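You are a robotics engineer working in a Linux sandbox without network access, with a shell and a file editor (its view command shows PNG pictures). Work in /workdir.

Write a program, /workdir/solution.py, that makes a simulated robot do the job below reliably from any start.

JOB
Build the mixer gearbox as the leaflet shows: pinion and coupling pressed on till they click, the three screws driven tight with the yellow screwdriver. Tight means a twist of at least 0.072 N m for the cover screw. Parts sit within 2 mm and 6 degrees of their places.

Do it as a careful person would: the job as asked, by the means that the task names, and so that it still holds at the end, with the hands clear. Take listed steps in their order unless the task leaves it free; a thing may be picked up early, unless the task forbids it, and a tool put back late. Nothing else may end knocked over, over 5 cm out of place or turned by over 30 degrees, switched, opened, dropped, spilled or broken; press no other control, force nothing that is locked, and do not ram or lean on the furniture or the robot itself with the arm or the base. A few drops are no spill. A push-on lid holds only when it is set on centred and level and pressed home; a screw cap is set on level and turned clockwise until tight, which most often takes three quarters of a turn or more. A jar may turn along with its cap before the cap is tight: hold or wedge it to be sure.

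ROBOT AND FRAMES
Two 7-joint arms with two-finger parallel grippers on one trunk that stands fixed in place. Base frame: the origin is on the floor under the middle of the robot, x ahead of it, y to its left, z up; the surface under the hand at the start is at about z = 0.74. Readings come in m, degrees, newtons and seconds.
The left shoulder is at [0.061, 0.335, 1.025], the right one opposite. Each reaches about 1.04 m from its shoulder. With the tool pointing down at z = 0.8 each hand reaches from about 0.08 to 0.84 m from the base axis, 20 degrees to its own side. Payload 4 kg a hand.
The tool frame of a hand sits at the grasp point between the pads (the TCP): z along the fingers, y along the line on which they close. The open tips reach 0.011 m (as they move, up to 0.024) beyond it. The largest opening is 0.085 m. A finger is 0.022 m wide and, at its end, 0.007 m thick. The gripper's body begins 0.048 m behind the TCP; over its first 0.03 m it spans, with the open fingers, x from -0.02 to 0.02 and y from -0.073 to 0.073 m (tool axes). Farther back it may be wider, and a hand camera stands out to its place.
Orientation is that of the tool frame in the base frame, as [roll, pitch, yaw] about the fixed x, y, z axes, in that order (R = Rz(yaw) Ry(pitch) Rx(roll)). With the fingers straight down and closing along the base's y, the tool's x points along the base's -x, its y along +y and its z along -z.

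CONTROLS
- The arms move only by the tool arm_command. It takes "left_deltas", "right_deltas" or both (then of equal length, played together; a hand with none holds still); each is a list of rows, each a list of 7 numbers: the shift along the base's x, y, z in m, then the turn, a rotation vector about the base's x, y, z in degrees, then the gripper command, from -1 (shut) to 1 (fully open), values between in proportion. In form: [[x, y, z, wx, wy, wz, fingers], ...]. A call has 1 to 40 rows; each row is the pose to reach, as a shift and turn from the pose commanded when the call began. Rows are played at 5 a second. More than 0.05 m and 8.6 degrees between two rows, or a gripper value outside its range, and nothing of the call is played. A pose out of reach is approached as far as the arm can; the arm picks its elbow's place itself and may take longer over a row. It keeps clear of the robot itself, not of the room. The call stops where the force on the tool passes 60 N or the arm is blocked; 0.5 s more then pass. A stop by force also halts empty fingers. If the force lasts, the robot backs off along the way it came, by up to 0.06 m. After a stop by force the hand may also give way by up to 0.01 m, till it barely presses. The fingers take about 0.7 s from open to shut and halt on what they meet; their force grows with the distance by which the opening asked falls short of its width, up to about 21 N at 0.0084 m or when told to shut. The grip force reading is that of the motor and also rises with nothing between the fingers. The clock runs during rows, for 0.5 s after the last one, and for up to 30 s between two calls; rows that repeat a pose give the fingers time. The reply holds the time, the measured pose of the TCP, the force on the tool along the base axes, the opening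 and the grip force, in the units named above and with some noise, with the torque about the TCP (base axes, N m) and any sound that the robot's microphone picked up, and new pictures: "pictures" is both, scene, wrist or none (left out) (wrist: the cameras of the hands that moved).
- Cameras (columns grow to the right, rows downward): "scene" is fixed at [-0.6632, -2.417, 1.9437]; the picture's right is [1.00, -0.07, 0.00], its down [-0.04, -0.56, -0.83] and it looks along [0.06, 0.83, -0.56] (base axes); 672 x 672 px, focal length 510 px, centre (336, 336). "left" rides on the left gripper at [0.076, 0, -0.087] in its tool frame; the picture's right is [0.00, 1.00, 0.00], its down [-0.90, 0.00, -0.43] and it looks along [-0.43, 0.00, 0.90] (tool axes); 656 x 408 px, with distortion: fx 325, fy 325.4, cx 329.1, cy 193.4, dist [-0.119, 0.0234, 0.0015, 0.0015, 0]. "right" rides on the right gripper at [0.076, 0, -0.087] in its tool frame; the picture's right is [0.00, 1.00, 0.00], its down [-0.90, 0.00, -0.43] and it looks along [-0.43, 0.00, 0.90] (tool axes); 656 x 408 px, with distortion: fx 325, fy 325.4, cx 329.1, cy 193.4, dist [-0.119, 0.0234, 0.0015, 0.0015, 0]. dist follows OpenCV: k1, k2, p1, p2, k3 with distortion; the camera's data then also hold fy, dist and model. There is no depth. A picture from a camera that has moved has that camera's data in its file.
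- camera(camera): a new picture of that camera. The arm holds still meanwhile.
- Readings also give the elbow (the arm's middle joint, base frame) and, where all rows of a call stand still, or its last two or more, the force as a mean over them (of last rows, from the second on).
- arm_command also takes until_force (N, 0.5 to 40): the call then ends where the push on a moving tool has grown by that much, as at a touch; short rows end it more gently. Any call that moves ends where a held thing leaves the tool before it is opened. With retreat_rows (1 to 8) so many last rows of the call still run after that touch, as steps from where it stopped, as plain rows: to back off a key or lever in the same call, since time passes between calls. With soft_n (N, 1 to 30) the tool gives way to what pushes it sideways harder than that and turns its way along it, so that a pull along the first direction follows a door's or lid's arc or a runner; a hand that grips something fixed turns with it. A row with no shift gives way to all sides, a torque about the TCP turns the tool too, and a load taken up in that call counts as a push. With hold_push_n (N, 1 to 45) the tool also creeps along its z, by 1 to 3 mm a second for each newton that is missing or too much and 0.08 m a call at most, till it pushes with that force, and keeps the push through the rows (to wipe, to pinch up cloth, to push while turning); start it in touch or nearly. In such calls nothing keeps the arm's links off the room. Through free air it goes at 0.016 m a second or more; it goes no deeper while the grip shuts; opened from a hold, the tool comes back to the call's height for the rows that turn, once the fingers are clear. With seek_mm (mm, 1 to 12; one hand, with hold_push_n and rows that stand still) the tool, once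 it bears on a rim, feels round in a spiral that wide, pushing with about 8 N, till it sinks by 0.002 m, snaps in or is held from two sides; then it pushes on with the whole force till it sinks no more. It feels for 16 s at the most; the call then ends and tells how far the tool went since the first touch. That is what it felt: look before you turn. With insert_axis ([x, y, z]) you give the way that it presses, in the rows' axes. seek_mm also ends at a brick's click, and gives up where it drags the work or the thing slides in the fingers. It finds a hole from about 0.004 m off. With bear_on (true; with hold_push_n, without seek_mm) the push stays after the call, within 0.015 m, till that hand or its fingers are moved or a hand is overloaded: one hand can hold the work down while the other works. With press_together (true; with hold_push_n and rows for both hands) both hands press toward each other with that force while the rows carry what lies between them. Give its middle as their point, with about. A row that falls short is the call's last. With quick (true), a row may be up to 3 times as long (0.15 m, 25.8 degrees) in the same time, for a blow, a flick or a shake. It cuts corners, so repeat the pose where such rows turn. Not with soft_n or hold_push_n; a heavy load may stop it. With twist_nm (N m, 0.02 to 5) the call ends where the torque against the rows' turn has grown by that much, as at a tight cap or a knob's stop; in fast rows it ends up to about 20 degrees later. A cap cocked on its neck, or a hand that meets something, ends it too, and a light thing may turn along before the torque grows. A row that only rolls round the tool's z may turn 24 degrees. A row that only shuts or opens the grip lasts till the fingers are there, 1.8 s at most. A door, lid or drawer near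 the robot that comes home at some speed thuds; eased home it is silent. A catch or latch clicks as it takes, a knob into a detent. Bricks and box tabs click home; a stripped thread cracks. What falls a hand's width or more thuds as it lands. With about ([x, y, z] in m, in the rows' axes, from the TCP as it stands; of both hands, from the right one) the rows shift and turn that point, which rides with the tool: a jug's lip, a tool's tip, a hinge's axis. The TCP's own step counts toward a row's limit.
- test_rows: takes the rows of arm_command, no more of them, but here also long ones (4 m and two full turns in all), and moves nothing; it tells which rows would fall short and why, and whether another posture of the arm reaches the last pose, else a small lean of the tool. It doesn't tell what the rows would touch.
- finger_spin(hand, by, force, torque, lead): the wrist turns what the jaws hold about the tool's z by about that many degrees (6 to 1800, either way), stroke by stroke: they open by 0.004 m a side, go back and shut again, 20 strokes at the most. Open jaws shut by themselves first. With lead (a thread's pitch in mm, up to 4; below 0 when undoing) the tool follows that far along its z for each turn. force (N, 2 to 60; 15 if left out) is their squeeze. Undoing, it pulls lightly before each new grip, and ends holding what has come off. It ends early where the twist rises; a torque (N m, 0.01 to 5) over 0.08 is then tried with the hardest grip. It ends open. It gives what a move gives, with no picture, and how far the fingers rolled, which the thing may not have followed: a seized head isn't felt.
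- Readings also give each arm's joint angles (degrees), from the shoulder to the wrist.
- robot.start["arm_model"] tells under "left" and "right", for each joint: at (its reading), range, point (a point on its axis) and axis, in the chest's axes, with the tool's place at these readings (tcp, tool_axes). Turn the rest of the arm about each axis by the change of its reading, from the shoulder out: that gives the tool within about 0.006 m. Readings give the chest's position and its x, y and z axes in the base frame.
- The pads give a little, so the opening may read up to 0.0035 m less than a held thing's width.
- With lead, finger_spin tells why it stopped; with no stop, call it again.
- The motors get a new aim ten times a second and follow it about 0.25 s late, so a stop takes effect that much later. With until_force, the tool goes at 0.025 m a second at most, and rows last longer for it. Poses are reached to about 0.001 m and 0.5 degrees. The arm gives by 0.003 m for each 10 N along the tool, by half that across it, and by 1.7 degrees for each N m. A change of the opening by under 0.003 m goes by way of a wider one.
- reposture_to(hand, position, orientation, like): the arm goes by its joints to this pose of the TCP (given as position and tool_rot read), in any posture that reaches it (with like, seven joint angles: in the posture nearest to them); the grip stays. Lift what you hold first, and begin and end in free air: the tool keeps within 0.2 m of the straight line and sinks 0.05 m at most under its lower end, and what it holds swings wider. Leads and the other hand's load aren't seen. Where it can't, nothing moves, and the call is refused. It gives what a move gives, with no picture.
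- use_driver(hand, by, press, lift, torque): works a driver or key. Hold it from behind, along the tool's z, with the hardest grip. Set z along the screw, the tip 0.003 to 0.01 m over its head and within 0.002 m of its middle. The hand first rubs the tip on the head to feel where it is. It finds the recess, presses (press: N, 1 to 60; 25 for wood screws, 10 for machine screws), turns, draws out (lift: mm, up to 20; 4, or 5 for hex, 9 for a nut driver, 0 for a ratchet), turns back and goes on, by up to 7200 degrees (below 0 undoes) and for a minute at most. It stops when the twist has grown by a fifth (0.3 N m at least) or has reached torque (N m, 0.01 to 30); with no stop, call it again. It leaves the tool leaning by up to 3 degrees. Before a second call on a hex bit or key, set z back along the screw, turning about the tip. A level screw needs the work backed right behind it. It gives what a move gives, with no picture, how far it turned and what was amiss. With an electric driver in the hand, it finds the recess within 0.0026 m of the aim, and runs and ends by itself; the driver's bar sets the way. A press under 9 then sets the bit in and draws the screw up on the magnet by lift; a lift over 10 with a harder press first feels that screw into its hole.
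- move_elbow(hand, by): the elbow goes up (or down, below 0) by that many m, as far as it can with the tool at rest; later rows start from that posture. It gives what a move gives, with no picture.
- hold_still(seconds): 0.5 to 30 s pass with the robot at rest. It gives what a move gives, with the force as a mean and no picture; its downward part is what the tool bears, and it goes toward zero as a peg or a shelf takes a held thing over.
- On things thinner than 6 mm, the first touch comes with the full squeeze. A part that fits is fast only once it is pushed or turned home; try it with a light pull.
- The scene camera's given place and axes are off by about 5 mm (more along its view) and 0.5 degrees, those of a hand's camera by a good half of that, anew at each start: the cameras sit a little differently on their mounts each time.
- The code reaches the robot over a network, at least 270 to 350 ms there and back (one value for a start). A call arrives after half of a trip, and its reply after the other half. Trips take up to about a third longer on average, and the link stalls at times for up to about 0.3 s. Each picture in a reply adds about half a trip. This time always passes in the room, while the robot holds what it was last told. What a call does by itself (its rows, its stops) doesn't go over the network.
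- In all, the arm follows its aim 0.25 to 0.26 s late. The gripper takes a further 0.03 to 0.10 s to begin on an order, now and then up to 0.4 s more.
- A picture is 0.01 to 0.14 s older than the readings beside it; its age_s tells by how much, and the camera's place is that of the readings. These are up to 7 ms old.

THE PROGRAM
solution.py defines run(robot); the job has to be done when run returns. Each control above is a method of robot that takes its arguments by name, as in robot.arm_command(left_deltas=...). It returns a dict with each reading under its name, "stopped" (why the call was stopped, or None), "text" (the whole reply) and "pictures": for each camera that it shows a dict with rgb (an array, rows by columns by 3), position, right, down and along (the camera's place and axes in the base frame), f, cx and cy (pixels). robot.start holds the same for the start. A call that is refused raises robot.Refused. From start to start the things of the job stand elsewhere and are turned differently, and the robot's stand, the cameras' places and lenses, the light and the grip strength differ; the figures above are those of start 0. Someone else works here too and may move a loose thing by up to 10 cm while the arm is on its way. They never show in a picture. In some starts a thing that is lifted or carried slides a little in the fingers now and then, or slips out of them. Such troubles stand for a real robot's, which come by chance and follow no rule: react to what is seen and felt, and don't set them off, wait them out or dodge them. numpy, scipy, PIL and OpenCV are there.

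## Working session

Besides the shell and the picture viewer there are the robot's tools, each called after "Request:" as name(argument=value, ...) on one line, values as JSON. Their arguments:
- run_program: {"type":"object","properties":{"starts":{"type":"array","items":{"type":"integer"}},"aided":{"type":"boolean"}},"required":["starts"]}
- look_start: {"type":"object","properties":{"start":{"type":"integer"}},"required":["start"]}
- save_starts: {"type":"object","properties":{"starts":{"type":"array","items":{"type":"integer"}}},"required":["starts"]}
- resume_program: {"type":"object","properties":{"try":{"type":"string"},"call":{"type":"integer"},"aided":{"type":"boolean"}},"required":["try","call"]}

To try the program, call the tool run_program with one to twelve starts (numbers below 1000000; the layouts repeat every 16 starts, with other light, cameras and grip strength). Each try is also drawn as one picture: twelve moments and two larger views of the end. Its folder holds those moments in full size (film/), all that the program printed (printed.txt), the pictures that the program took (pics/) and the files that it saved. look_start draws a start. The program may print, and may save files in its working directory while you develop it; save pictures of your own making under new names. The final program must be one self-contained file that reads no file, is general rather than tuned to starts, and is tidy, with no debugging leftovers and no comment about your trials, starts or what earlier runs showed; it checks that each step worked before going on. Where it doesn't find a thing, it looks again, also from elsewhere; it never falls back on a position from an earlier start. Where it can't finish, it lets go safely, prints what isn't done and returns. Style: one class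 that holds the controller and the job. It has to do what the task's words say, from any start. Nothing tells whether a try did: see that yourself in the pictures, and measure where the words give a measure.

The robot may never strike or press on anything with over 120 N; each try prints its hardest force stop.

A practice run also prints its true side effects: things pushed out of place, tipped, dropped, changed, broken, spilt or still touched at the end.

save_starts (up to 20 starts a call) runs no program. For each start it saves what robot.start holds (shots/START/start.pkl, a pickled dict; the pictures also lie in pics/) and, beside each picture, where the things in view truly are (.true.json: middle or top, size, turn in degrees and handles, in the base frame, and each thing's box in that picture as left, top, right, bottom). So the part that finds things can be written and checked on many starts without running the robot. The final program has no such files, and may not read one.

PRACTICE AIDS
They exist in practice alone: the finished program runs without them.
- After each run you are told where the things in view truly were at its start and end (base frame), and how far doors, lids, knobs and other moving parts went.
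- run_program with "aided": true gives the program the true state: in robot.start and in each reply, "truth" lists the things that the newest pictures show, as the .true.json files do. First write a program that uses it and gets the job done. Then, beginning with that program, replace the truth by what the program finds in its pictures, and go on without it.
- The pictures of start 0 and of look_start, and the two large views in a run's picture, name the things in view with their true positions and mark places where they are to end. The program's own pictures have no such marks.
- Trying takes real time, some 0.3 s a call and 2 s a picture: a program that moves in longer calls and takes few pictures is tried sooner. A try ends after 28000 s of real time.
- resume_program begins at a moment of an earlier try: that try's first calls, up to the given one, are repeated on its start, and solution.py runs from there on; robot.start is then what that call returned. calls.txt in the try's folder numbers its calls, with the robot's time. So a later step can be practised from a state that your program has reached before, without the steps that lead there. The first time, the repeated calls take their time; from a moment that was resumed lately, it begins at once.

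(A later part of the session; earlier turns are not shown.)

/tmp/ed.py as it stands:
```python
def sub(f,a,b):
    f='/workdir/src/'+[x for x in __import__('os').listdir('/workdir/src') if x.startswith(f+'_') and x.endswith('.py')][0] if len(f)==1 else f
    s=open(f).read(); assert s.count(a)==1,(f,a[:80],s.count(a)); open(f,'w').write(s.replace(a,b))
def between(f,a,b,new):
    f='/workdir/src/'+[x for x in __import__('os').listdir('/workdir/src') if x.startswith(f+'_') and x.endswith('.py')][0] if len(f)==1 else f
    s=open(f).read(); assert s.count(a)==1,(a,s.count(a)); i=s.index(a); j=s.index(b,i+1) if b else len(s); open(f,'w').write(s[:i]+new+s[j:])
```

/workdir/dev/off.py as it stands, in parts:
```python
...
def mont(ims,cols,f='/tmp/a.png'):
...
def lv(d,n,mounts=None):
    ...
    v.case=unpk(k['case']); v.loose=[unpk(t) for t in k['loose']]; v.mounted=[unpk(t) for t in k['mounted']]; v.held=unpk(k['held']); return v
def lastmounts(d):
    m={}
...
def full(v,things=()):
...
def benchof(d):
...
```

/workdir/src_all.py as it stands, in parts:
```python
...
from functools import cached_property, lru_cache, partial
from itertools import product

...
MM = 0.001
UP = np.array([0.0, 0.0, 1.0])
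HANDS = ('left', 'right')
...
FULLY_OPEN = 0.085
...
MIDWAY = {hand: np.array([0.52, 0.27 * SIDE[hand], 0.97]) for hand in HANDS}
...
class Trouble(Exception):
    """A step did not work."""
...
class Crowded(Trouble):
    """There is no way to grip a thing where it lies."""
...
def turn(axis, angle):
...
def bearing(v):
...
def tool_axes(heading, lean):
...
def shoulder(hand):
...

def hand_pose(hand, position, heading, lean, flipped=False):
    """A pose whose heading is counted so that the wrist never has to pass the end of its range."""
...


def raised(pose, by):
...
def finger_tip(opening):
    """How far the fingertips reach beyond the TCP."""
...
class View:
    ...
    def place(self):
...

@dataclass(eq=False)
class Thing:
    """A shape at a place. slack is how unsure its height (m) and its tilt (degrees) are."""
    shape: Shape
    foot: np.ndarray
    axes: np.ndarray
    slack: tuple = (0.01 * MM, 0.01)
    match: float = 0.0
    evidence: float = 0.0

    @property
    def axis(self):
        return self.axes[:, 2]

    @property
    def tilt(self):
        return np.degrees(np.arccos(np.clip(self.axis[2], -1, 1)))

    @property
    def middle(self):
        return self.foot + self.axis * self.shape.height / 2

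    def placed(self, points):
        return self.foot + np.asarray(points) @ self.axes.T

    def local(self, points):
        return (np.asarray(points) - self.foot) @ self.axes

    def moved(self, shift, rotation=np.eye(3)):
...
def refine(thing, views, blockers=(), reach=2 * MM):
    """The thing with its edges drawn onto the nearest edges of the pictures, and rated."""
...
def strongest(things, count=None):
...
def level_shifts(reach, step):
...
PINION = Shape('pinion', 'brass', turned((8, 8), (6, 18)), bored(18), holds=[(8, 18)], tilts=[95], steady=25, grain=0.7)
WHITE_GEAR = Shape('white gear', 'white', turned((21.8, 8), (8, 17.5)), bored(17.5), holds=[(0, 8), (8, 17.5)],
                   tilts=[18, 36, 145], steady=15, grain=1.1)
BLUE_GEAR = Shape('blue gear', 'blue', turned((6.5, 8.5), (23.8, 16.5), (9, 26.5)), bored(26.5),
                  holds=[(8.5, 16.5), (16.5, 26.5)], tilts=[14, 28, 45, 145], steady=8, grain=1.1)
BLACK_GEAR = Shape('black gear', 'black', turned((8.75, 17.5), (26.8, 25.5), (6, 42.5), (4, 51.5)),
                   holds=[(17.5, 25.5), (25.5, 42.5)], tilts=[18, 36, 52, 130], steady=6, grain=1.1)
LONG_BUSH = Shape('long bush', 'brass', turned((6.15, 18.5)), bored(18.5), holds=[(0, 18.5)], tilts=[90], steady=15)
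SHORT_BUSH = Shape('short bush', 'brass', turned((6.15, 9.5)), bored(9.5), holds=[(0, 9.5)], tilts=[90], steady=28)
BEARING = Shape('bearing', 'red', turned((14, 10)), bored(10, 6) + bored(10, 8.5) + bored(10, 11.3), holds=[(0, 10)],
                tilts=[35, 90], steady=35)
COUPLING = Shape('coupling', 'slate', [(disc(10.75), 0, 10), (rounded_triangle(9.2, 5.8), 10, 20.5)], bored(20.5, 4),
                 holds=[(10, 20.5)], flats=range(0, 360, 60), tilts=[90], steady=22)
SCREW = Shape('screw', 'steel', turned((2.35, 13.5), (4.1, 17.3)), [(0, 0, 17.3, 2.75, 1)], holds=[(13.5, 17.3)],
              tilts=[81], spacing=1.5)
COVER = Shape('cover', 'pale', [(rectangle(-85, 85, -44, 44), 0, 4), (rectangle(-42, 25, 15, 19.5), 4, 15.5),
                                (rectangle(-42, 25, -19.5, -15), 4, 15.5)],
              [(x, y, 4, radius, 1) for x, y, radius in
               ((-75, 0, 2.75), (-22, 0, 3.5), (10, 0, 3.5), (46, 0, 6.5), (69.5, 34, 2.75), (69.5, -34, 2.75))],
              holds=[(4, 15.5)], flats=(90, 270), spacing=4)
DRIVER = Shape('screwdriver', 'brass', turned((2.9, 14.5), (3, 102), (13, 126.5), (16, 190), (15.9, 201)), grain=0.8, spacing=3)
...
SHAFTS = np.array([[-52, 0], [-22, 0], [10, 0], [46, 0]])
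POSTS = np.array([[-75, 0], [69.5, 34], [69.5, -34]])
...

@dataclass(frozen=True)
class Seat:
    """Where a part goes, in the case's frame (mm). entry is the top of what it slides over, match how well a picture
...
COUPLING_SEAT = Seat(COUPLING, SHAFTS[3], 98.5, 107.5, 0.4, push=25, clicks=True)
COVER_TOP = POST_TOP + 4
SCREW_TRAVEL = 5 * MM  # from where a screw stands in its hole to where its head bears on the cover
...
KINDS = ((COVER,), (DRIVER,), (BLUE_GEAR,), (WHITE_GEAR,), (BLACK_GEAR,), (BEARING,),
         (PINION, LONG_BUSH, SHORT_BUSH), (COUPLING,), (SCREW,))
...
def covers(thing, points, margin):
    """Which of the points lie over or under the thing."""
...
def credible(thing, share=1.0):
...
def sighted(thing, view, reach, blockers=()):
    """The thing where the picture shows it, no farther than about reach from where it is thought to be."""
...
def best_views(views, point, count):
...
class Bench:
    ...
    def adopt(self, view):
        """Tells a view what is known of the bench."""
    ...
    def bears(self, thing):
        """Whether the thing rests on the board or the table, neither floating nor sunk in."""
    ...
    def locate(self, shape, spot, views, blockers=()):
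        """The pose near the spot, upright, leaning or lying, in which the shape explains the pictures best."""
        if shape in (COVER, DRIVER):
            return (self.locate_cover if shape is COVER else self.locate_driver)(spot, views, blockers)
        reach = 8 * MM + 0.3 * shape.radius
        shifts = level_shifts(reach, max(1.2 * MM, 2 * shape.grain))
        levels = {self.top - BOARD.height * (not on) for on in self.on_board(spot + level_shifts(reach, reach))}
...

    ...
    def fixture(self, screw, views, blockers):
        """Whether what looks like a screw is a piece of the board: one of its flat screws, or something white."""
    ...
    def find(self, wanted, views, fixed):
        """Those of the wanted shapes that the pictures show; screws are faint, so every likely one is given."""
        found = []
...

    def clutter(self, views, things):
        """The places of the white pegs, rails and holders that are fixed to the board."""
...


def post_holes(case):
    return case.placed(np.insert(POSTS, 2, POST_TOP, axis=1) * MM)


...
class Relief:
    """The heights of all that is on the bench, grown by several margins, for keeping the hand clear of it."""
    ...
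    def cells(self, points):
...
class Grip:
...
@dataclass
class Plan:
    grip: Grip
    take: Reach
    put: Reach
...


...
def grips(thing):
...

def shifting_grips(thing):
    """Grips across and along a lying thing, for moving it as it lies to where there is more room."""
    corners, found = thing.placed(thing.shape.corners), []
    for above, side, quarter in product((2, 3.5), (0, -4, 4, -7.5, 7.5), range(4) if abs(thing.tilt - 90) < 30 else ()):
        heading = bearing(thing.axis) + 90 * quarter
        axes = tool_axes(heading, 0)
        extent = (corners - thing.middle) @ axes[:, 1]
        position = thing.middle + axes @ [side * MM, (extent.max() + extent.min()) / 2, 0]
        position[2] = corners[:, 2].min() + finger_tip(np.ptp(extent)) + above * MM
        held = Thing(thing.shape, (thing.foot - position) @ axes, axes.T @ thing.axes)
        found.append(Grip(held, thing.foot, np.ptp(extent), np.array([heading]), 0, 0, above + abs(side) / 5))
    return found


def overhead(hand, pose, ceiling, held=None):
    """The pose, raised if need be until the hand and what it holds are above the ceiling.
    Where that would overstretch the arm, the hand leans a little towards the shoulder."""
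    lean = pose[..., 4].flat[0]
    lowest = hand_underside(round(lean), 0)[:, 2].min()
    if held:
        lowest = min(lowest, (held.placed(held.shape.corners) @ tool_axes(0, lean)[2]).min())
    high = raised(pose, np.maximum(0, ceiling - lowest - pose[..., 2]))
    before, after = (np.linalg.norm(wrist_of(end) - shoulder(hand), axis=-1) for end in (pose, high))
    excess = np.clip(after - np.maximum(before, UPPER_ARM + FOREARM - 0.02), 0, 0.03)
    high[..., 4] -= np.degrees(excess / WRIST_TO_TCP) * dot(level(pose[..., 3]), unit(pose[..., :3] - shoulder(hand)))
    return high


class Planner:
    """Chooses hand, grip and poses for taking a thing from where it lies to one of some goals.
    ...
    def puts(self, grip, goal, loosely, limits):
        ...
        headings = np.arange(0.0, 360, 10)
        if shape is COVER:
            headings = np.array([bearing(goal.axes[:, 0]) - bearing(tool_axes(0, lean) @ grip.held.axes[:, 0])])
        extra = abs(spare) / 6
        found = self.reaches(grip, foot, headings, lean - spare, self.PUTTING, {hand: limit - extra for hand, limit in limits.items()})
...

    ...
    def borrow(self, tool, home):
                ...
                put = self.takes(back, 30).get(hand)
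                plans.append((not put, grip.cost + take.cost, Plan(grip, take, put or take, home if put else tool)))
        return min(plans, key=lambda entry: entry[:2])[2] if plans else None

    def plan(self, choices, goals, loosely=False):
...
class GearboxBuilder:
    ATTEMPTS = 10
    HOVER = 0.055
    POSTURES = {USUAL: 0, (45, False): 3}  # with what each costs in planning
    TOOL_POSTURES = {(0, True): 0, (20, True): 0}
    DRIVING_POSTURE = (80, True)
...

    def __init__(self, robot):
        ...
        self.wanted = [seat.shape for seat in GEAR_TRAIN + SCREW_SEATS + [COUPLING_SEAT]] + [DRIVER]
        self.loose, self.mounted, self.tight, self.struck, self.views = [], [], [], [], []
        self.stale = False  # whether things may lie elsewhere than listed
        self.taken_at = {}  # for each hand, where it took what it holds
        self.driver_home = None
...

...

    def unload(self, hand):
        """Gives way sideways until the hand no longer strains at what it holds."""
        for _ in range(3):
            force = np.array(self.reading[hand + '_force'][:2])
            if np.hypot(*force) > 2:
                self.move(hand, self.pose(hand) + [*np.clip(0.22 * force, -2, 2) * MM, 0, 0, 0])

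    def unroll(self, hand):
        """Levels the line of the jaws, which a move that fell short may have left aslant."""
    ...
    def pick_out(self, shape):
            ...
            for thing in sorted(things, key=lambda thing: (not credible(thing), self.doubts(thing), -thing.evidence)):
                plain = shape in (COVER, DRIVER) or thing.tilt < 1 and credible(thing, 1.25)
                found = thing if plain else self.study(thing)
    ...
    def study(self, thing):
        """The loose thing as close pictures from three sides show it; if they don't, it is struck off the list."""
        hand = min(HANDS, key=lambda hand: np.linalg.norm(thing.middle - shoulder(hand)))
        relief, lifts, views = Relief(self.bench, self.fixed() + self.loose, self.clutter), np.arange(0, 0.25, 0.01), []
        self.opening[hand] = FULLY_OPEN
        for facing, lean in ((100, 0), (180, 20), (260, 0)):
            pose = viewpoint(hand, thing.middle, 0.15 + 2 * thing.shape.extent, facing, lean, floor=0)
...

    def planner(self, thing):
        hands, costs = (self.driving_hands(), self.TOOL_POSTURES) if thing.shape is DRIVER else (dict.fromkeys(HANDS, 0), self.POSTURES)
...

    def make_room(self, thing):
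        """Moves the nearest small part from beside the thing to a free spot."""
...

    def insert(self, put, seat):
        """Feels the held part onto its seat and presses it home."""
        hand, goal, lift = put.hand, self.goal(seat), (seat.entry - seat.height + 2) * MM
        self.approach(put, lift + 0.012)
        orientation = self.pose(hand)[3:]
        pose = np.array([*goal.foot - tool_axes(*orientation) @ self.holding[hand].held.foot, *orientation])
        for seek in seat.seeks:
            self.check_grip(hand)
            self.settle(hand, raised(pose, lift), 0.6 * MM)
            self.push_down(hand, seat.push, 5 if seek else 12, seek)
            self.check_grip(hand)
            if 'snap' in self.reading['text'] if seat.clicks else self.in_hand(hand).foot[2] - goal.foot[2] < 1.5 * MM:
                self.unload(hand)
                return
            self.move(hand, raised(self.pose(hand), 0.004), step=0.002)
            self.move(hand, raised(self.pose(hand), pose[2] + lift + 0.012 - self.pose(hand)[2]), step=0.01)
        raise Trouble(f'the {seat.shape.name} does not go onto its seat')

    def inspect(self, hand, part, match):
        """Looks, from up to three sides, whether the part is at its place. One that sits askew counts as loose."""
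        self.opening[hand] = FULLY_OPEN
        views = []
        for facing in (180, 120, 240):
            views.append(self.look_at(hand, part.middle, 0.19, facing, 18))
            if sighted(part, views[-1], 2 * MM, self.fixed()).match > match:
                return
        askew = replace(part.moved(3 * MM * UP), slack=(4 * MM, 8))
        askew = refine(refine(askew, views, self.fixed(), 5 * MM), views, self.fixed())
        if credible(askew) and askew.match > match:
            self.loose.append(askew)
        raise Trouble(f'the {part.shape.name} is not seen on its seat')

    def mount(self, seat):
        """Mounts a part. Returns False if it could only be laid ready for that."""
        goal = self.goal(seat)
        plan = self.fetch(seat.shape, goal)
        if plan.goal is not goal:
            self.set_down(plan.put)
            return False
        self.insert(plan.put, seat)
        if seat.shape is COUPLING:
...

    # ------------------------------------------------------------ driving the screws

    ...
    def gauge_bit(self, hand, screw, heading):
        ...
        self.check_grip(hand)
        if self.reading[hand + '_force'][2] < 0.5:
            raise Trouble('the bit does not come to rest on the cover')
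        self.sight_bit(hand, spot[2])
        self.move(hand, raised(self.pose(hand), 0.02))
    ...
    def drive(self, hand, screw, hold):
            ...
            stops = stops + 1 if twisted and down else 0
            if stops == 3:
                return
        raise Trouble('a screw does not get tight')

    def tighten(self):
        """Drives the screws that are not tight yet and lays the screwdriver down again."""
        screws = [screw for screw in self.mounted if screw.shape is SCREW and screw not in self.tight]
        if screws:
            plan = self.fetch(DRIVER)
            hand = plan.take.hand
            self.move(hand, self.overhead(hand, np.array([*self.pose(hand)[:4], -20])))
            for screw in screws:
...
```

View /tmp/a.png

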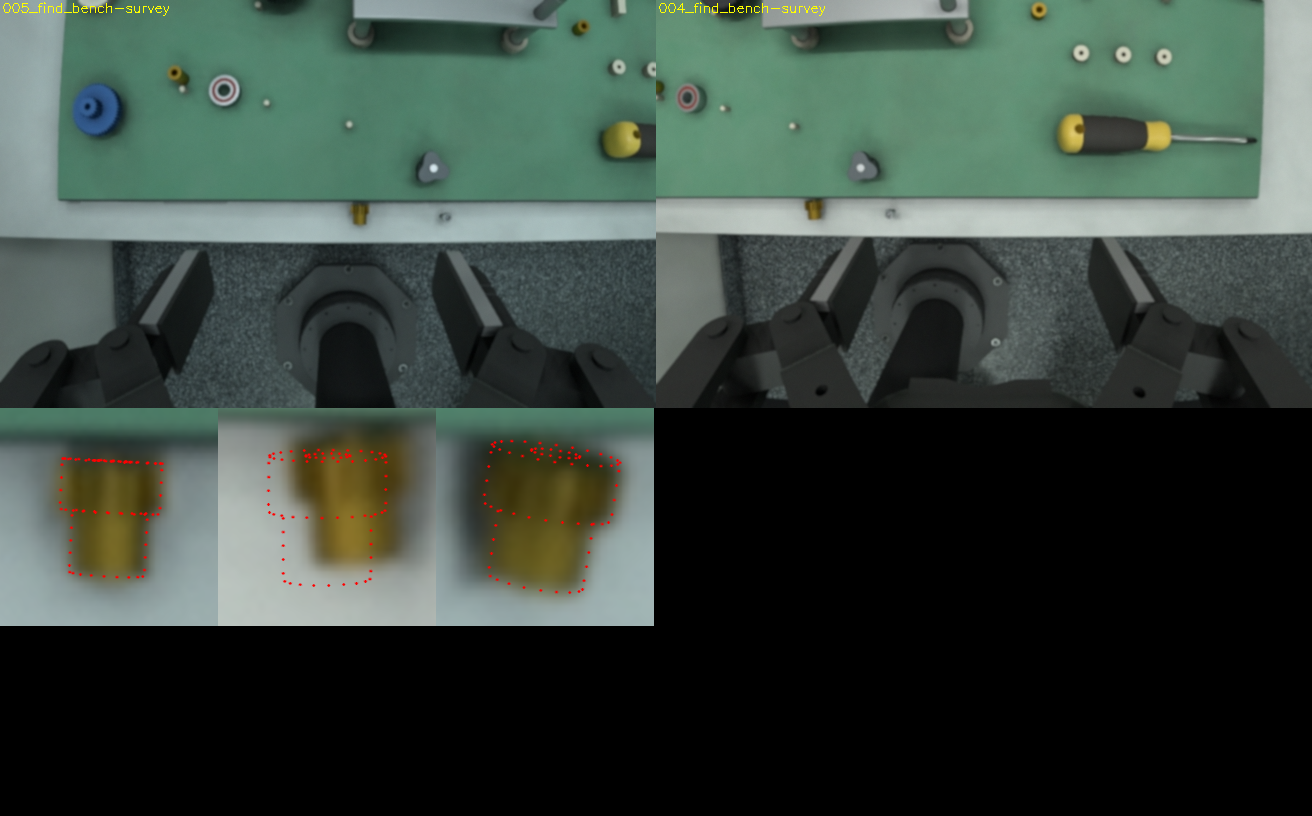

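```bash
cd /workdir; python - <<'E'
exec(open('/tmp/ed.py').read())
# ---- weak fits are listed too
between('e','''        """Those of the wanted shapes that the pictures show; screws''','''    def clutter(''','''        """Those of the wanted shapes that the pictures show or hint at; screws are faint, so every likely one is given."""
        found, likely = [], partial(credible, share=0.7)
        for kind in KINDS:
            shapes, taken = [shape for shape in kind if shape in wanted], fixed + found
            if not shapes:
                continue
            spots = self.spots(shapes[0], views, taken, 16 if SCREW in kind else len(shapes) + 2)
            fits = [[self.locate(shape, spot, best_views(views, spot, 3), taken) for spot in spots] for shape in shapes]
            if SCREW in kind:
                for fit in strongest(filter(likely, fits[0]), len(spots) + 1):
                    twin = any(covers(other, fit.middle, 2 * MM) for other in found)
                    if not twin and not self.fixture(fit, best_views(views, fit.middle, 3), taken):
                        found.append(fit)
            else:
                table = np.array([[fit.evidence if fit else 0 for fit in row] for row in fits]).reshape(len(shapes), -1)
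                found += filter(likely, (fits[row][column] for row, column in zip(*linear_sum_assignment(-table))))
        return found

''')
sub('g',"plain = shape in (COVER, DRIVER) or thing.tilt < 1 and credible(thing, 1.25)","plain = credible(thing) if shape in (COVER, DRIVER) else thing.tilt < 1 and credible(thing, 1.25)")

# ---- seats
between('d','@dataclass(frozen=True)\nclass Seat','COVER_TOP = ','''@dataclass(eq=False)
class Seat:
    """Where a part goes, in the case's frame (mm). entry is the top of what it slides over, leeway how far short of
    home it is surely on its way there, match how well a picture must show it, push the force for it and seeks how
    widely (mm) the hand feels for the way in, try by try."""
    shape: Shape
    xy: tuple
    height: float
    entry: float
    leeway: float
    match: float
    push: float = 8
    clicks: bool = False
    seeks: tuple = (3, 4, 5)


GEAR_TRAIN = [Seat(PINION, SHAFTS[0], 56, 69, 2.5, 0.28, push=25, clicks=True),
              Seat(WHITE_GEAR, SHAFTS[1], 56, 96, 25, 0.25),
              Seat(BLUE_GEAR, SHAFTS[2], 56, 96, 25, 0.25),
              Seat(BLACK_GEAR, SHAFTS[3], 56, 75, 11, 0.25),
              Seat(LONG_BUSH, SHAFTS[1], 73.5, 96, 14, 0.38),
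              Seat(SHORT_BUSH, SHAFTS[2], 82.5, 96, 7, 0.38),
              Seat(BEARING, SHAFTS[3], 82, 107.5, 12, 0.4),
              Seat(COVER, (0, 0), 92.5, 107.5, 1.5, 0.48, push=6, seeks=(0, 3, 4, 5))]
SCREW_SEATS = [Seat(SCREW, post, 88, 96.5, 4, 0.28, push=3) for post in POSTS]
COUPLING_SEAT = Seat(COUPLING, SHAFTS[3], 98.5, 107.5, 2.5, 0.4, push=25, clicks=True)
''')

sub('g',"""        self.loose, self.mounted, self.tight, self.struck, self.views = [], [], [], [], []
""","""        self.loose, self.mounted, self.tight, self.struck, self.views = [], [], [], [], []
        self.offered = []  # the seats to which a part has been brought
""")
between('g','    def unload(self, hand):','    def unroll(','''    def unload(self, hand):
        """Gives way until the hand no longer strains at what it holds."""
        for _ in range(3):
            force = np.array(self.reading[hand + '_force'])
            if np.linalg.norm(force) > 2:
                self.move(hand, self.pose(hand) + [*np.clip(0.22 * force, [-2, -2, 0], [2, 2, 5]) * MM, 0, 0])

''')
between('g','    def insert(self, put, seat):','    # ------------------------------------------------------------ driving the screws','''    def insert(self, put, seat):
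        """Feels the held part onto its seat and presses it home. Tells whether it was felt to get there.

        A part that sticks on its shaft is never pulled hard, for the case would come along with it."""
        hand, goal, lift = put.hand, self.goal(seat), (seat.entry - seat.height + 2) * MM
        self.approach(put, lift + 0.012)
        orientation = self.pose(hand)[3:]
        pose = np.array([*goal.foot - tool_axes(*orientation) @ self.holding[hand].held.foot, *orientation])
        for seek in seat.seeks:
            self.check_grip(hand)
            self.settle(hand, raised(pose, lift), 0.6 * MM)
            self.push_down(hand, seat.push, 5 if seek else 12, seek)
            clicked, short = 'snap' in self.reading['text'], (self.in_hand(hand).foot[2] - goal.foot[2]) / MM
            self.unload(hand)
            if clicked and seat.clicks:
                return True
            self.check_grip(hand)
            if short < seat.leeway and not seat.clicks:
                if short > 1.5:
                    self.press_afresh(hand, seat.push)
                return short <= 1.5
            clear = raised(self.pose(hand), pose[2] + lift + 0.012 - self.pose(hand)[2])
            if not self.play({hand: self.path(hand, [clear], 0.004)}, until_force=3):
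                return short < seat.leeway
        raise Trouble(f'the {seat.shape.name} does not go onto its seat')

    def press_afresh(self, hand, force):
        """Loosens the grip, so that a cocked part can right itself, and presses it on again."""
        self.set_fingers(hand, self.holding[hand].width + 5 * MM)
        self.set_fingers(hand, 0)
        self.push_down(hand, force, 8)

    def glimpse(self, hand, seat):
        """Whether a look from above shows the part on its seat."""
        goal = self.goal(seat)
        self.opening[hand] = FULLY_OPEN
        return sighted(goal, self.look_at(hand, goal.middle, 0.19, 180, 18), 2 * MM, self.fixed()).match > seat.match

    def examine(self, seat):
        """Whether looks from three sides show the part home on its seat. One that is there but not home is listed."""
        goal = self.goal(seat)
        hand = nearer_hand(goal.middle)
        self.opening[hand] = FULLY_OPEN
        views = [self.look_at(hand, goal.middle, 0.13 + 2 * seat.shape.extent, facing, lean) for facing, lean in self.SIDES]
        fit = fit_on_seat(goal, (seat.entry - seat.height) * MM, views, self.fixed())
        if fit.match < seat.match:
            return False
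        if not seat.clicks and np.linalg.norm(fit.middle - goal.middle) < 2.5 * MM:
            return True
        self.loose = [fit] + [thing for thing in self.loose if np.linalg.norm(thing.middle - fit.middle) > 0.01]
        return False

    def mount(self, seat):
        """Mounts a part. Returns False if it was only laid ready for that, or if its seat needs a closer look."""
        if not (seat in self.offered and self.examine(seat)):
            goal = self.goal(seat)
            plan = self.fetch(seat.shape, goal)
            if plan.goal is not goal:
                self.set_down(plan.put)
                return False
            self.offered.append(seat)
            home = self.insert(plan.put, seat)
            self.release(plan.put)
            if not (home and (seat.clicks or self.glimpse(plan.put.hand, seat))):
                return False
        self.mounted.append(self.goal(seat))
        self.wanted.remove(seat.shape)
        self.loose = [thing for thing in self.loose if thing.shape in self.wanted]
        return True

''')
sub('g',"""        hand = min(HANDS, key=lambda hand: np.linalg.norm(thing.middle - shoulder(hand)))
        relief,""","""        hand = nearer_hand(thing.middle)
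        relief,""")
sub('g',"for facing, lean in ((100, 0), (180, 20), (260, 0)):","for facing, lean in self.SIDES:")
sub('g',"""    HOVER = 0.055
""","""    HOVER = 0.055
    SIDES = ((100, 0), (180, 20), (260, 0))  # facing and lean for close looks at a thing
""")
sub('a',"""def hand_pose(hand, position""","""def nearer_hand(point):
    return 'left' if point[1] > 0 else 'right'


def hand_pose(hand, position""")
sub('e',"""def post_holes(case):""","""def fit_on_seat(goal, travel, views, blockers):
    \"\"\"The part fitted to the pictures anywhere on its way to its goal, upright or askew.\"\"\"
    spins = range(0, 120, 20) if goal.shape is COUPLING else [0]
    guesses = [replace(goal.moved(rise * UP, turn(UP, spin)), slack=(2 * MM, 4))
               for rise in np.arange(0, travel + 2 * MM, 3 * MM) for spin in spins]
    return strongest(refine(refine(guess, views, blockers, 2.5 * MM), views, blockers) for guess in guesses)


def post_holes(case):""")

# ---- driving
sub('g',"""        if self.reading[hand + '_force'][2] < 0.5:
            raise Trouble('the bit does not come to rest on the cover')
""","")
sub('g',"""            if stops == 3:
                return
""","""            if stops == 3:
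                return
            if abs(self.holding[hand].held.foot[0] - hold[0]) > 0.02:
                raise Trouble('the screwdriver has turned too far in the fingers')
""")
E
sed -i 's/def lastmounts(d):/def lastmounts(d):\n    if glob.glob(f"{d}\/v_017_*.pkl"):\n        m={}\n        for f in sorted(glob.glob(f"{d}\/v_*.pkl"))[16:]:\n            k=pickle.load(open(f,"rb")); m.setdefault(k["hand"],k["mount"])\n            if len(m)==2: return m/' dev/off.py; cat /tmp/r1.txt /tmp/r2.txt
```

```text
025_start17 59s screw m0.44 e6.0 screw m0.50 e6.9 screw m0.41 e5.4
025_start19 67s screw m0.43 e5.5 screw m0.41 e5.2 screw m0.43 e5.8
025_start20 55s screw m0.50 e7.0 screw m0.47 e5.3 screw m0.44 e5.7
025_start21 49s screw m0.48 e6.3 screw m0.48 e6.3 screw m0.47 e6.4 FALSE screw [ 652. -184.  758.] m0.31 e3.2
025_start22 51s screw m0.35 e3.9 screw m0.47 e6.3 screw m0.49 e6.1
025_start24 54s screw m0.42 e5.5 screw m0.34 e4.0 pinion m0.35 e6.1 screw m0.42 e5.5 FALSE screw [ 468. -208.  758.] m0.30 e2.5
025_start25 55s screw m0.43 e5.7 screw m0.44 e5.9 screw m0.32 e3.5 FALSE screw [ 544. -266.  758.] m0.33 e3.0
/024_start0 62s screw m0.48 e6.3 screw m0.41 e5.2 screw m0.45 e6.0
/024_start1 57s screw m0.51 e7.2 screw m0.47 e6.3 screw m0.46 e6.2
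024_start10 55s screw m0.49 e6.7 screw m0.42 e5.1 screw m0.53 e7.5
024_start11 44s screw m0.41 e5.0 screw m0.50 e6.7 screw m0.46 e6.2 FALSE screw [ 706. -235.  758.] m0.27 e2.6
024_start12 40s short bush m0.31 e3.9 MISSING brass pinion [0.438, 0.024, 0.747] screw m0.24 e2.4 coupling m0.34 e6.0 screwdriver m0.32 e9.1 screw m0.30 e3.4 screw m0.38 e4.8 FALSE screw [438.  23. 744.] m0.27 e2.5
024_start14 50s screw m0.47 e6.2 screw m0.47 e6.3 screw m0.39 e4.6
024_start15 49s screw m0.47 e5.9 screw m0.49 e6.6 screw m0.41 e4.4 FALSE screw [ 762. -419.  757.] m0.35 e2.5
/024_start2 42s screw m0.45 e5.5 screw m0.50 e6.6 screw m0.41 e5.3 FALSE screw [ 711. -307.  758.] m0.33 e2.9
```

```bash
cd /workdir; python - <<'E'
exec(open('/tmp/ed.py').read())
between('d','@dataclass(eq=False)\nclass Seat','COVER_TOP = ','''@dataclass(eq=False)
class Seat:
    """Where a part goes, in the case's frame (mm). entry is the top of what it slides over, match how well a picture
    must show it there, leeway how far short of home it is surely on its way, push the force for it and seeks how
    widely (mm) the hand feels for the way in, try by try."""
    shape: Shape
    xy: tuple
    height: float
    entry: float
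    match: float
    leeway: float = 1.5
    push: float = 8
    clicks: bool = False
    seeks: tuple = (3, 4, 5)


GEAR_TRAIN = [Seat(PINION, SHAFTS[0], 56, 69, 0.28, push=25, clicks=True),
              Seat(WHITE_GEAR, SHAFTS[1], 56, 96, 0.25, leeway=25),
              Seat(BLUE_GEAR, SHAFTS[2], 56, 96, 0.25, leeway=25),
              Seat(BLACK_GEAR, SHAFTS[3], 56, 75, 0.25, leeway=11),
              Seat(LONG_BUSH, SHAFTS[1], 73.5, 96, 0.38, leeway=14),
              Seat(SHORT_BUSH, SHAFTS[2], 82.5, 96, 0.38, leeway=7),
              Seat(BEARING, SHAFTS[3], 82, 107.5, 0.4, leeway=12),
              Seat(COVER, (0, 0), 92.5, 107.5, 0.48, push=6, seeks=(0, 3, 4, 5))]
SCREW_SEATS = [Seat(SCREW, post, 88, 96.5, 0.28, leeway=4, push=3) for post in POSTS]
COUPLING_SEAT = Seat(COUPLING, SHAFTS[3], 98.5, 107.5, 0.4, push=25, clicks=True)
''')
sub('g',"""until_force=3):
                return short < seat.leeway
""","""until_force=3):
                return False
""")
between('g','    def examine(self, seat):','    # ------------------------------------------------------------ driving the screws','''    def examine(self, seat):
        """The part as looks from three sides show it on its seat, home or not; None if they don't."""
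        goal = self.goal(seat)
        hand = nearer_hand(goal.middle)
        self.opening[hand] = FULLY_OPEN
        views = [self.look_at(hand, goal.middle, 0.13 + 2 * seat.shape.extent, facing, lean) for facing, lean in self.SIDES]
        fit = fit_on_seat(goal, (seat.entry - seat.height) * MM, views, self.fixed())
        return fit if fit.match > seat.match else None

    def mount(self, seat):
        """Mounts a part. Returns False if it was only laid ready for that, or if its seat needs a closer look."""
        goal, part = self.goal(seat), self.examine(seat) if seat in self.offered else None
        if not part or seat.clicks or np.linalg.norm(part.middle - goal.middle) > 2.5 * MM:
            if part:
                self.loose.append(part)
            plan = self.fetch(part or self.pick_out(seat.shape), goal)
            if plan.goal is not goal:
                self.set_down(plan.put)
                return False
            self.offered.append(seat)
            home = self.insert(plan.put, seat)
            self.release(plan.put)
            if not (home and (seat.clicks or self.glimpse(plan.put.hand, seat))):
                return False
        self.mounted.append(goal)
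        self.wanted.remove(seat.shape)
        self.loose = [thing for thing in self.loose if thing.shape in self.wanted]
        return True

''')
between('e','def fit_on_seat(','def post_holes','''def fit_on_seat(goal, travel, views, blockers):
    """The part fitted to the pictures anywhere on its way down to its goal."""
    spins = range(0, 120, 20) if goal.shape is COUPLING else [0]
    guesses = [replace(goal.moved(rise * UP, turn(UP, spin)), slack=(2 * MM, 5 if goal.shape is COVER else 0.01))
               for rise in np.arange(0, travel + 2 * MM, 3 * MM) for spin in spins]
    return strongest(refine(refine(guess, views, blockers, 2.5 * MM), views, blockers) for guess in guesses)


''')
between('g','    def planner(self, thing):','    def make_room(','''    def planner(self, relief, hands, costs):
        postures = {hand: {posture: extra + cost + self.setbacks[hand, posture] for posture, cost in costs.items()}
                    for hand, extra in hands.items()}
        return Planner(relief, self.ceiling, {hand: self.pose(hand) for hand in HANDS}, postures)

    def plan(self, thing, goal):
        """A plan for taking a part to its goal or the screwdriver up for use; else for laying it ready for that."""
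        relief = Relief(self.bench, self.besides(thing), self.clutter)
        planner = self.planner(relief, dict.fromkeys(HANDS, 0), self.POSTURES)
        if thing.shape is DRIVER:
            tools, home = self.planner(relief, self.driving_hands(), self.TOOL_POSTURES), self.driver_home or thing
            plan = tools.borrow(thing, home) or planner.plan(shaft_grips(thing), tools.handy_places(home))
        else:
            direct = goal and (thing.tilt < (20 if thing.shape is COVER else 1) or thing.shape is SCREW)
            choices, spots = grips(thing), planner.resting_places(thing.shape, self.case.axes)
            plan = (direct and planner.plan(choices, [goal]) or planner.plan(choices, spots, loosely=True)
                    or planner.plan(shifting_grips(thing), spots, loosely=True))
        if not plan:
            self.strike(thing)
            raise Crowded(f'there is no way to grip the {thing.shape.name}')
        return plan

    def fetch(self, thing, goal=None):
        """Picks up a thing, a part for its goal, and returns the plan that it was gripped for."""
        try:
            return self.pick_up(thing, goal)
        except Crowded:
            self.make_room(thing)
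            raise

''')
sub('g',"""            plan = self.fetch(DRIVER)
            hand = plan.take.hand
""","""            plan = self.fetch(self.pick_out(DRIVER))
            if plan.goal:
                self.set_down(plan.put)
                return False
            hand = plan.take.hand
""")
sub('g','''        """Drives the screws that are not tight yet and lays the screwdriver down again."""''',
 '''        """Drives the screws that are not tight yet. Returns False if the screwdriver was only laid ready for that."""''')

between('f','def shifting_grips(thing):','def overhead(','''def shifting_grips(thing):
    """Grips across and along a lying thing, for moving it as it lies to where there is more room."""
    corners, found = thing.placed(thing.shape.corners) - thing.middle, []
    quarters = range(4) if abs(thing.tilt - 90) < 30 else ()
    for quarter, lean, side, above in product(quarters, (0, -10, 10, -20, 20, -30, 30), (0, -4, 4, -8, 8), (1.6, 2.4, 3.5)):
        heading = bearing(thing.axis) + 90 * quarter
        axes = tool_axes(heading, lean)
        extent = corners @ axes[:, 1]
        depth = (corners[:, 2].min() + (above + side * axes[2, 0] + 11 * abs(axes[2, 0])) * MM) / axes[2, 2]
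        position = thing.middle + axes @ [-side * MM, (extent.max() + extent.min()) / 2, depth - finger_tip(np.ptp(extent))]
        held = Thing(thing.shape, (thing.foot - position) @ axes, axes.T @ thing.axes)
        if depth > 0.3 * MM:
            cost = abs(above - 2.2) + abs(side) / 5 + abs(lean) / 15
            found.append(Grip(held, thing.foot, np.ptp(extent), np.array([heading]), lean, 0, cost))
    return sorted(found, key=lambda grip: grip.cost)


def shaft_grips(driver):
    """Grips from above all along the screwdriver, for moving it to where its handle can be taken."""
    stations = ((140, 32, 8), (115, 26, 7), (86, 6, 4), (180, 32, 8), (60, 6, 3), (35, 6, 3))  # place, width, depth in mm
    for (rank, (along, width, depth)), lean, half in product(enumerate(stations), (0, -15, 15), (0, 180)):
        heading = bearing(driver.axis) + half
        axes = tool_axes(heading, lean)
        position = driver.placed([0, 0, along * MM]) - axes[:, 2] * (finger_tip(width * MM) - depth * MM)
        held = Thing(DRIVER, (driver.foot - position) @ axes, axes.T @ driver.axes)
        yield Grip(held, driver.foot, width * MM, np.array([heading]), lean, 0, 2 * rank + abs(lean) / 15)


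''')
sub('f',"""        if shape is COVER:
            headings = np.array([bearing(goal.axes[:, 0]) - bearing(tool_axes(0, lean) @ grip.held.axes[:, 0])])
""","""        if shape in (COVER, DRIVER):
            long_way = [1, 0, 0] if shape is COVER else UP
            headings = np.array([bearing(goal.axes @ long_way) - bearing(tool_axes(0, lean) @ grip.held.axes @ long_way)])
""")
sub('f',"""                plans.append((not put, grip.cost + take.cost, Plan(grip, take, put or take, home if put else tool)))
        return min(plans, key=lambda entry: entry[:2])[2] if plans else None
""","""                plans.append((not put, grip.cost + take.cost, Plan(grip, take, put or take, None)))
        return min(plans, key=lambda entry: entry[:2])[2] if plans else None

    def handy_places(self, home):
        \"\"\"The two free places nearest to a tool's home from which it can be taken up for use.\"\"\"
        places = (home.moved(shift) for shift in sorted(level_shifts(0.04, 0.02), key=np.linalg.norm))
        free = (place for place in places if not self.relief.taken[self.relief.cells(place.placed(place.shape.points))].any())
        return list(islice((place for place in free if self.relief.bench.bears(place) and self.borrow(place, place)), 2))
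""")
sub('a',"from itertools import product","from itertools import islice, product")
sub('f',"""class Plan:
    grip: Grip""","""class Plan:
    \"\"\"How a thing is taken and put down. goal is where it then is; a tool that is taken up for use has none.\"\"\"
    grip: Grip""")
E
cat /tmp/r1.txt /tmp/r2.txt | tail -22; cat /tmp/v6.py; W=220 /tmp/L 025 21 | tail -22;  W=220 /tmp/L 025 20 | tail -32
```

```text
025_start17 59s screw m0.44 e6.0 screw m0.50 e6.9 screw m0.41 e5.4
025_start19 67s screw m0.43 e5.5 screw m0.41 e5.2 screw m0.43 e5.8
025_start20 55s screw m0.50 e7.0 screw m0.47 e5.3 screw m0.44 e5.7
025_start21 49s screw m0.48 e6.3 screw m0.48 e6.3 screw m0.47 e6.4 FALSE screw [ 652. -184.  758.] m0.31 e3.2
025_start22 51s screw m0.35 e3.9 screw m0.47 e6.3 screw m0.49 e6.1
025_start24 54s screw m0.42 e5.5 screw m0.34 e4.0 pinion m0.35 e6.1 screw m0.42 e5.5 FALSE screw [ 468. -208.  758.] m0.30 e2.5
025_start25 55s screw m0.43 e5.7 screw m0.44 e5.9 screw m0.32 e3.5 FALSE screw [ 544. -266.  758.] m0.33 e3.0
025_start26 43s screw m0.46 e6.3 screw m0.47 e6.4 screw m0.48 e6.6
025_start27 47s pinion m0.33 e5.5 screw m0.34 e3.9 screw m0.47 e6.2 screw m0.40 e5.1 FALSE screw [ 677. -235.  758.] m0.29 e2.6
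025_start28 44s screw m0.44 e5.6 screw m0.46 e6.1 screw m0.38 e4.9
/024_start0 62s screw m0.48 e6.3 screw m0.41 e5.2 screw m0.45 e6.0
/024_start1 57s screw m0.51 e7.2 screw m0.47 e6.3 screw m0.46 e6.2
024_start10 55s screw m0.49 e6.7 screw m0.42 e5.1 screw m0.53 e7.5
024_start11 44s screw m0.41 e5.0 screw m0.50 e6.7 screw m0.46 e6.2 FALSE screw [ 706. -235.  758.] m0.27 e2.6
024_start12 40s short bush m0.31 e3.9 MISSING brass pinion [0.438, 0.024, 0.747] screw m0.24 e2.4 coupling m0.34 e6.0 screwdriver m0.32 e9.1 screw m0.30 e3.4 screw m0.38 e4.8 FALSE screw [438.  23. 744.] m0.27 e2.5
024_start14 50s screw m0.47 e6.2 screw m0.47 e6.3 screw m0.39 e4.6
024_start15 49s screw m0.47 e5.9 screw m0.49 e6.6 screw m0.41 e4.4 FALSE screw [ 762. -419.  757.] m0.35 e2.5
/024_start2 42s screw m0.45 e5.5 screw m0.50 e6.6 screw m0.41 e5.3 FALSE screw [ 711. -307.  758.] m0.33 e2.9
/024_start4 37s screw m0.49 e6.7 screw m0.40 e4.4 screw m0.39 e4.9
/024_start7 53s screw m0.48 e6.6 screw m0.46 e5.9 screw m0.49 e6.7
/024_start8 51s screw m0.41 e5.3 screw m0.39 e4.9 screw m0.46 e6.1
exec(open('/workdir/dev/off.py').read())
import re,time
d='/workdir/runs/024_start15'; n=int(re.search(r'!! fetch #\d+ v(\d+)',open(d+'/log.txt').read())[1])
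m=lastmounts(d); sv=[lv(d,i,m) for i in range(n+1,n+9)]; k=lv(d,n); case=k.case
B=Bench(refine(Thing(BOARD,case.foot-[.0256,0,.014],np.eye(3)),sv,[case],4*MM),sv)
for w in sv: w.overlook(B.edges)
fixed=[case]+k.mounted; loose=B.find(Counter([COUPLING,DRIVER]),sv,fixed); cl=B.clutter(sv,fixed+loose)
c=[t for t in loose if t.shape is COUPLING][0]; print(c.middle,c.tilt)
for name,fx in (('built',fixed),('bare',[case])):
  R=Relief(B,fx,cl); seen={}
  for g in grips(c):
    pos=g.foot-tool_axes(g.headings,g.lean)@g.held.foot; room=min(R.room(pos,g.headings,g.lean,g.width)[0],R.room(pos,g.headings,g.lean,g.width+.006)[0])
    e=[[round(float(ease(h,p,USUAL)[0])) for p in (hand_pose(h,pos,g.headings,g.lean),overhead(h,hand_pose(h,pos,g.headings,g.lean),.884,g.held))] for h in HANDS]
    key=(round(g.headings[0]),g.lean)
    if room>seen.get(key,(-1,))[0]: seen[key]=(int(room),e)
  print(name); print('\n'.join(f'{k} {v}' for k,v in sorted(seen.items()) if max(v[1][0][0],v[1][1][0])>-15))
mont([full(sv[4]),full(sv[5])],2)
P=Planner(Relief(B,fixed+[t for t in loose if t is not c],cl),.884,{h:hand_pose(h,MIDWAY[h],180,0) for h in HANDS},{h:{USUAL:0,(45,False):3} for h in HANDS})
goal=Thing(COUPLING,case.placed(np.array([46,0,98.5])*MM),case.axes)
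p=P.plan(grips(c),[goal]); print(p and (p.take,p.put,overhead(p.take.hand,p.take.pose,.884,p.grip.held)))
 grasp r71/56(0, True) w 33.0/33.0 open 47 held [ 77. -0. 149.3] plan [ 76.8 -0. 147.9] q [ 43 51 -2 81 -143 -94 31]
 #319 t805 reposture_to r {} [ 568.6 -15.8 1138. ] F [-1.1, 2.8, -2.1] w0.2 q [ -5 52 -86 48 -141 -92 40] stopped (right hand): the held thing left the tool ['heard: thud', 'stopped (right hand): the held thing left the 
 #323 t818 r {'push': 3} [590.7 48.1 989.3] F [0.2, 0.0, -0.1] w0.2 q [ -6 61 -80 66 -135 -67 31] []
 width 0.2/33.0
 !! gauge_bit #323 v51: the screwdriver is not in the fingers as it should be
 #327 t833 reposture_to r {} [ 520. -269.9 1030.1] F [0.0, -1.1, -0.4] w84.7 q [-12 25 -29 81 12 77 -18] []
stock pling(-213,-146)t86_10 river(-58,-48)t86_11
 made room for screwdriver
 !! fetch #331 v59: there is no way to grip the screwdriver
stock pling(-213,-146)t86_10 river(-58,-48)t86_12
 made room for screwdriver
 !! fetch #337 v67: there is no way to grip the screwdriver
stock pling(-213,-146)t86_10 river(-58,-48)t86_11
 made room for screwdriver
 !! fetch #343 v75: there is no way to grip the screwdriver
stock pling(-213,-146)t86_10 river(-59,-48)t86_11
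 made room for screwdriver
 !! fetch #349 v83: there is no way to grip the screwdriver
stock pling(-213,-146)t86_10 river(-58,-48)t86_11
 made room for screwdriver
 !! fetch #355 v91: there is no way to grip the screwdriver
END t966 rt1371
 insert r172/0 foot-goal [-0.7 -0.4 -0. ] F [-1.3, -0.3, 1.5]
 inspect v43 m0.58 err [0.5 0.3 0.2] tilt 0/0 | case err [0.5 0.3 0.5] tilt 0/0
MOUNTED screw t600 rt978 #242
 studied v47 screw at [ 124.3 -152.1] was e5.7 t0: m0.15 e0.9 err [50.5 39.3 0.1] tilt 88/80 REJECTED
 !! relocate #254 v47: the screw is not where it was seen
stock river(-130,-266)t86_13 pling(-224,50)t88_9 screw(-199,-82)t81_5 screw(82,-182)t83_5
 studied v58 screw at [-199.6 -82.1] was e5.4 t81: m0.58 e9.4 err [ 0.9 -0.1 1.6] tilt 77/80 
 seen v59 screw m0.48 e4.5 err [-0.5 0.3 1.6] tilt 77/80
 grasp r321/-5 w 7.9/8.1 open 22 held [-21.9 -0. 27.4] plan [-22.1 -0. 27. ] q [ 32 20 -10 111 10 46 132]
 #288 t721 r {'push': 3, 'seek_mm': 3} [632.8 -93.3 869.1] F [-1.1, -0.7, -0.7] w0.0 q [ -9 77 -17 45 -47 94 123] row5 the held thing left the tool [0.0008, -0.0019, -0.0047]']
 width 0.0/8.1
 !! insert #288 v59: the screw is not in the fingers as it should be
stock river(-130,-266)t86_13 pling(-224,50)t88_9 screw(82,-182)t83_5
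 #297 t772 reposture_to r {} [ 520.1 -270.1 1030.3] F [0.2, -0.3, 0.2] w85.5 q [-12 25 -30 81 12 77 -18] []
 studied v70 screw at [ 82.7 -182.1] was e4.5 t83: m0.53 e8.9 err [0.6 0.2 1.2] tilt 85/80 
 seen v71 screw m0.42 e3.8 err [0.5 0.2 1.2] tilt 85/80
 grasp r199/0 w 8.9/8.2 open 22 held [ 5.3 0. 23.5] plan [ 4.6 0. 23.4] q [ 1 56 -36 50 30 82 5]
 #317 t816 r {'until_force': 1.5} [447.1 -91.4 781.2] F [0.4, 0.0, 0.5] w8.9 q [ 10 46 -34 103 36 43 -24] row9 the force on the tool changed by as much as was asked []
 set down r187/0 [447.7 -90.7 780.8]
stock river(-130,-266)t86_13 pling(-224,50)t88_9 screw(-146,-93)t80_5
 studied v82 screw at [-146.4 -93.9] was e5.2 t80: m0.54 e9.2 err [0.4 0. 1.4] tilt 78/80 
 seen v83 screw m0.45 e4.2 err [-0.5 -1.6 1.4] tilt 78/80
 grasp l88/-5 w 8.6/8.2 open 22 held [-22.1 -0. 26.8] plan [-22.2 -0. 26.7] q [ 24 60 -71 70 59 88 55]
 #351 t919 l {} [608.3 -76. 873.3] F [-3.4, -0.2, 1.8] w0.0 q [ 78 83 54 46 18 75 -105] row3 the held thing left the tool ['heard: thud']
 !! insert #351 v83: the move was stopped: row3 the held thing left the tool; the commanded pose is now the measured one
 #352 t920 l {} [608.7 -76. 876.9] F [-1.2, -0.4, 4.4] w0.0 q [ 78 82 54 46 18 75 -105] row1 the held thing left the tool []
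 !! recover #352 v83: the move was stopped: row1 the held thing left the tool; the commanded pose is now the measured one
stock river(-130,-266)t86_13 pling(-224,50)t88_9 screw(62,-32)t80_5
 studied v94 screw at [ 62.1 -32.2] was e4.9 t80: m0.49 e7.0 err [0.3 1.1 1.7] tilt 77/80 
 made room for screw
 !! fetch #368 v94: there is no way to grip the screw
END t985 rt1405
```

```bash
cd /workdir; cat > /tmp/v13.py <<'E'
exec(open('/workdir/dev/off.py').read())
import time
def job(d,n):
    sv,case,B=benchof(d); k=lv(d,n); j=GearboxBuilder.__new__(GearboxBuilder)
    j.bench,j.case,j.loose,j.mounted,j.ceiling,j.setbacks,j.struck=B,case,k.loose,k.mounted,.884,Counter(),[]
    k0=lv(d,17); j.clutter=B.clutter(sv,[case]+k0.loose); j.driver_home=[t for t in k0.loose if t.shape is DRIVER][0]
    j.pose=lambda h:hand_pose(h,MIDWAY[h],180,0); return j,sv
def show(p): return p and (p.take.hand,p.take.pose.round(3),p.take.posture,'w%.0f'%(p.grip.width*1000),p.put.pose.round(3),p.goal and p.goal.middle)
if __name__=='__main__':
  j,sv=job('/workdir/runs/025_start21',17); m=lastmounts('/workdir/runs/025_start21'); s2=[lv('/workdir/runs/025_start21',i,m) for i in range(52,60)]; [j.bench.adopt(v) for v in s2]
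  j.mounted=s2[0].mounted; j.loose=j.bench.find([DRIVER,COUPLING],s2,j.fixed()); t=[t for t in j.loose if t.shape is DRIVER][0]; print(t.middle,t.axis)
  t0=time.time(); print(show(j.plan(t,None)),time.time()-t0)
  j,sv=job('/workdir/runs/025_start20',94); m=lastmounts('/workdir/runs/025_start20'); s2=[lv('/workdir/runs/025_start20',i,m) for i in (92,93,94)]
  t=[t for t in j.loose if t.shape is SCREW][0]; t=j.relist(t,j.bench.locate(SCREW,t.middle,s2,j.besides(t))); print(t.middle-j.case.foot,t.axis)
  t0=time.time()
  try: print(show(j.plan(t,j.goal(SCREW_SEATS[2]))),time.time()-t0)
  except Crowded as e: print(e,time.time()-t0)
  mont([full(v,[t]) for v in s2],2)
E
python /tmp/v13.py
```

```text
[ 0.5313 -0.0473  0.7661] [0.0807 0.9945 0.0662]
('right', array([  0.526,  -0.118,   0.782,  85.36 , -15.   ]), (0, False), 'w6', array([  0.459,  -0.336,   0.782,  89.452, -15.   ]), array([ 0.4594, -0.2651,  0.7661])) 3.0150156021118164
[ 0.0619 -0.0323  0.0042] [-0.2082  0.9523  0.2231]
there is no way to grip the screw 5.828340768814087
```

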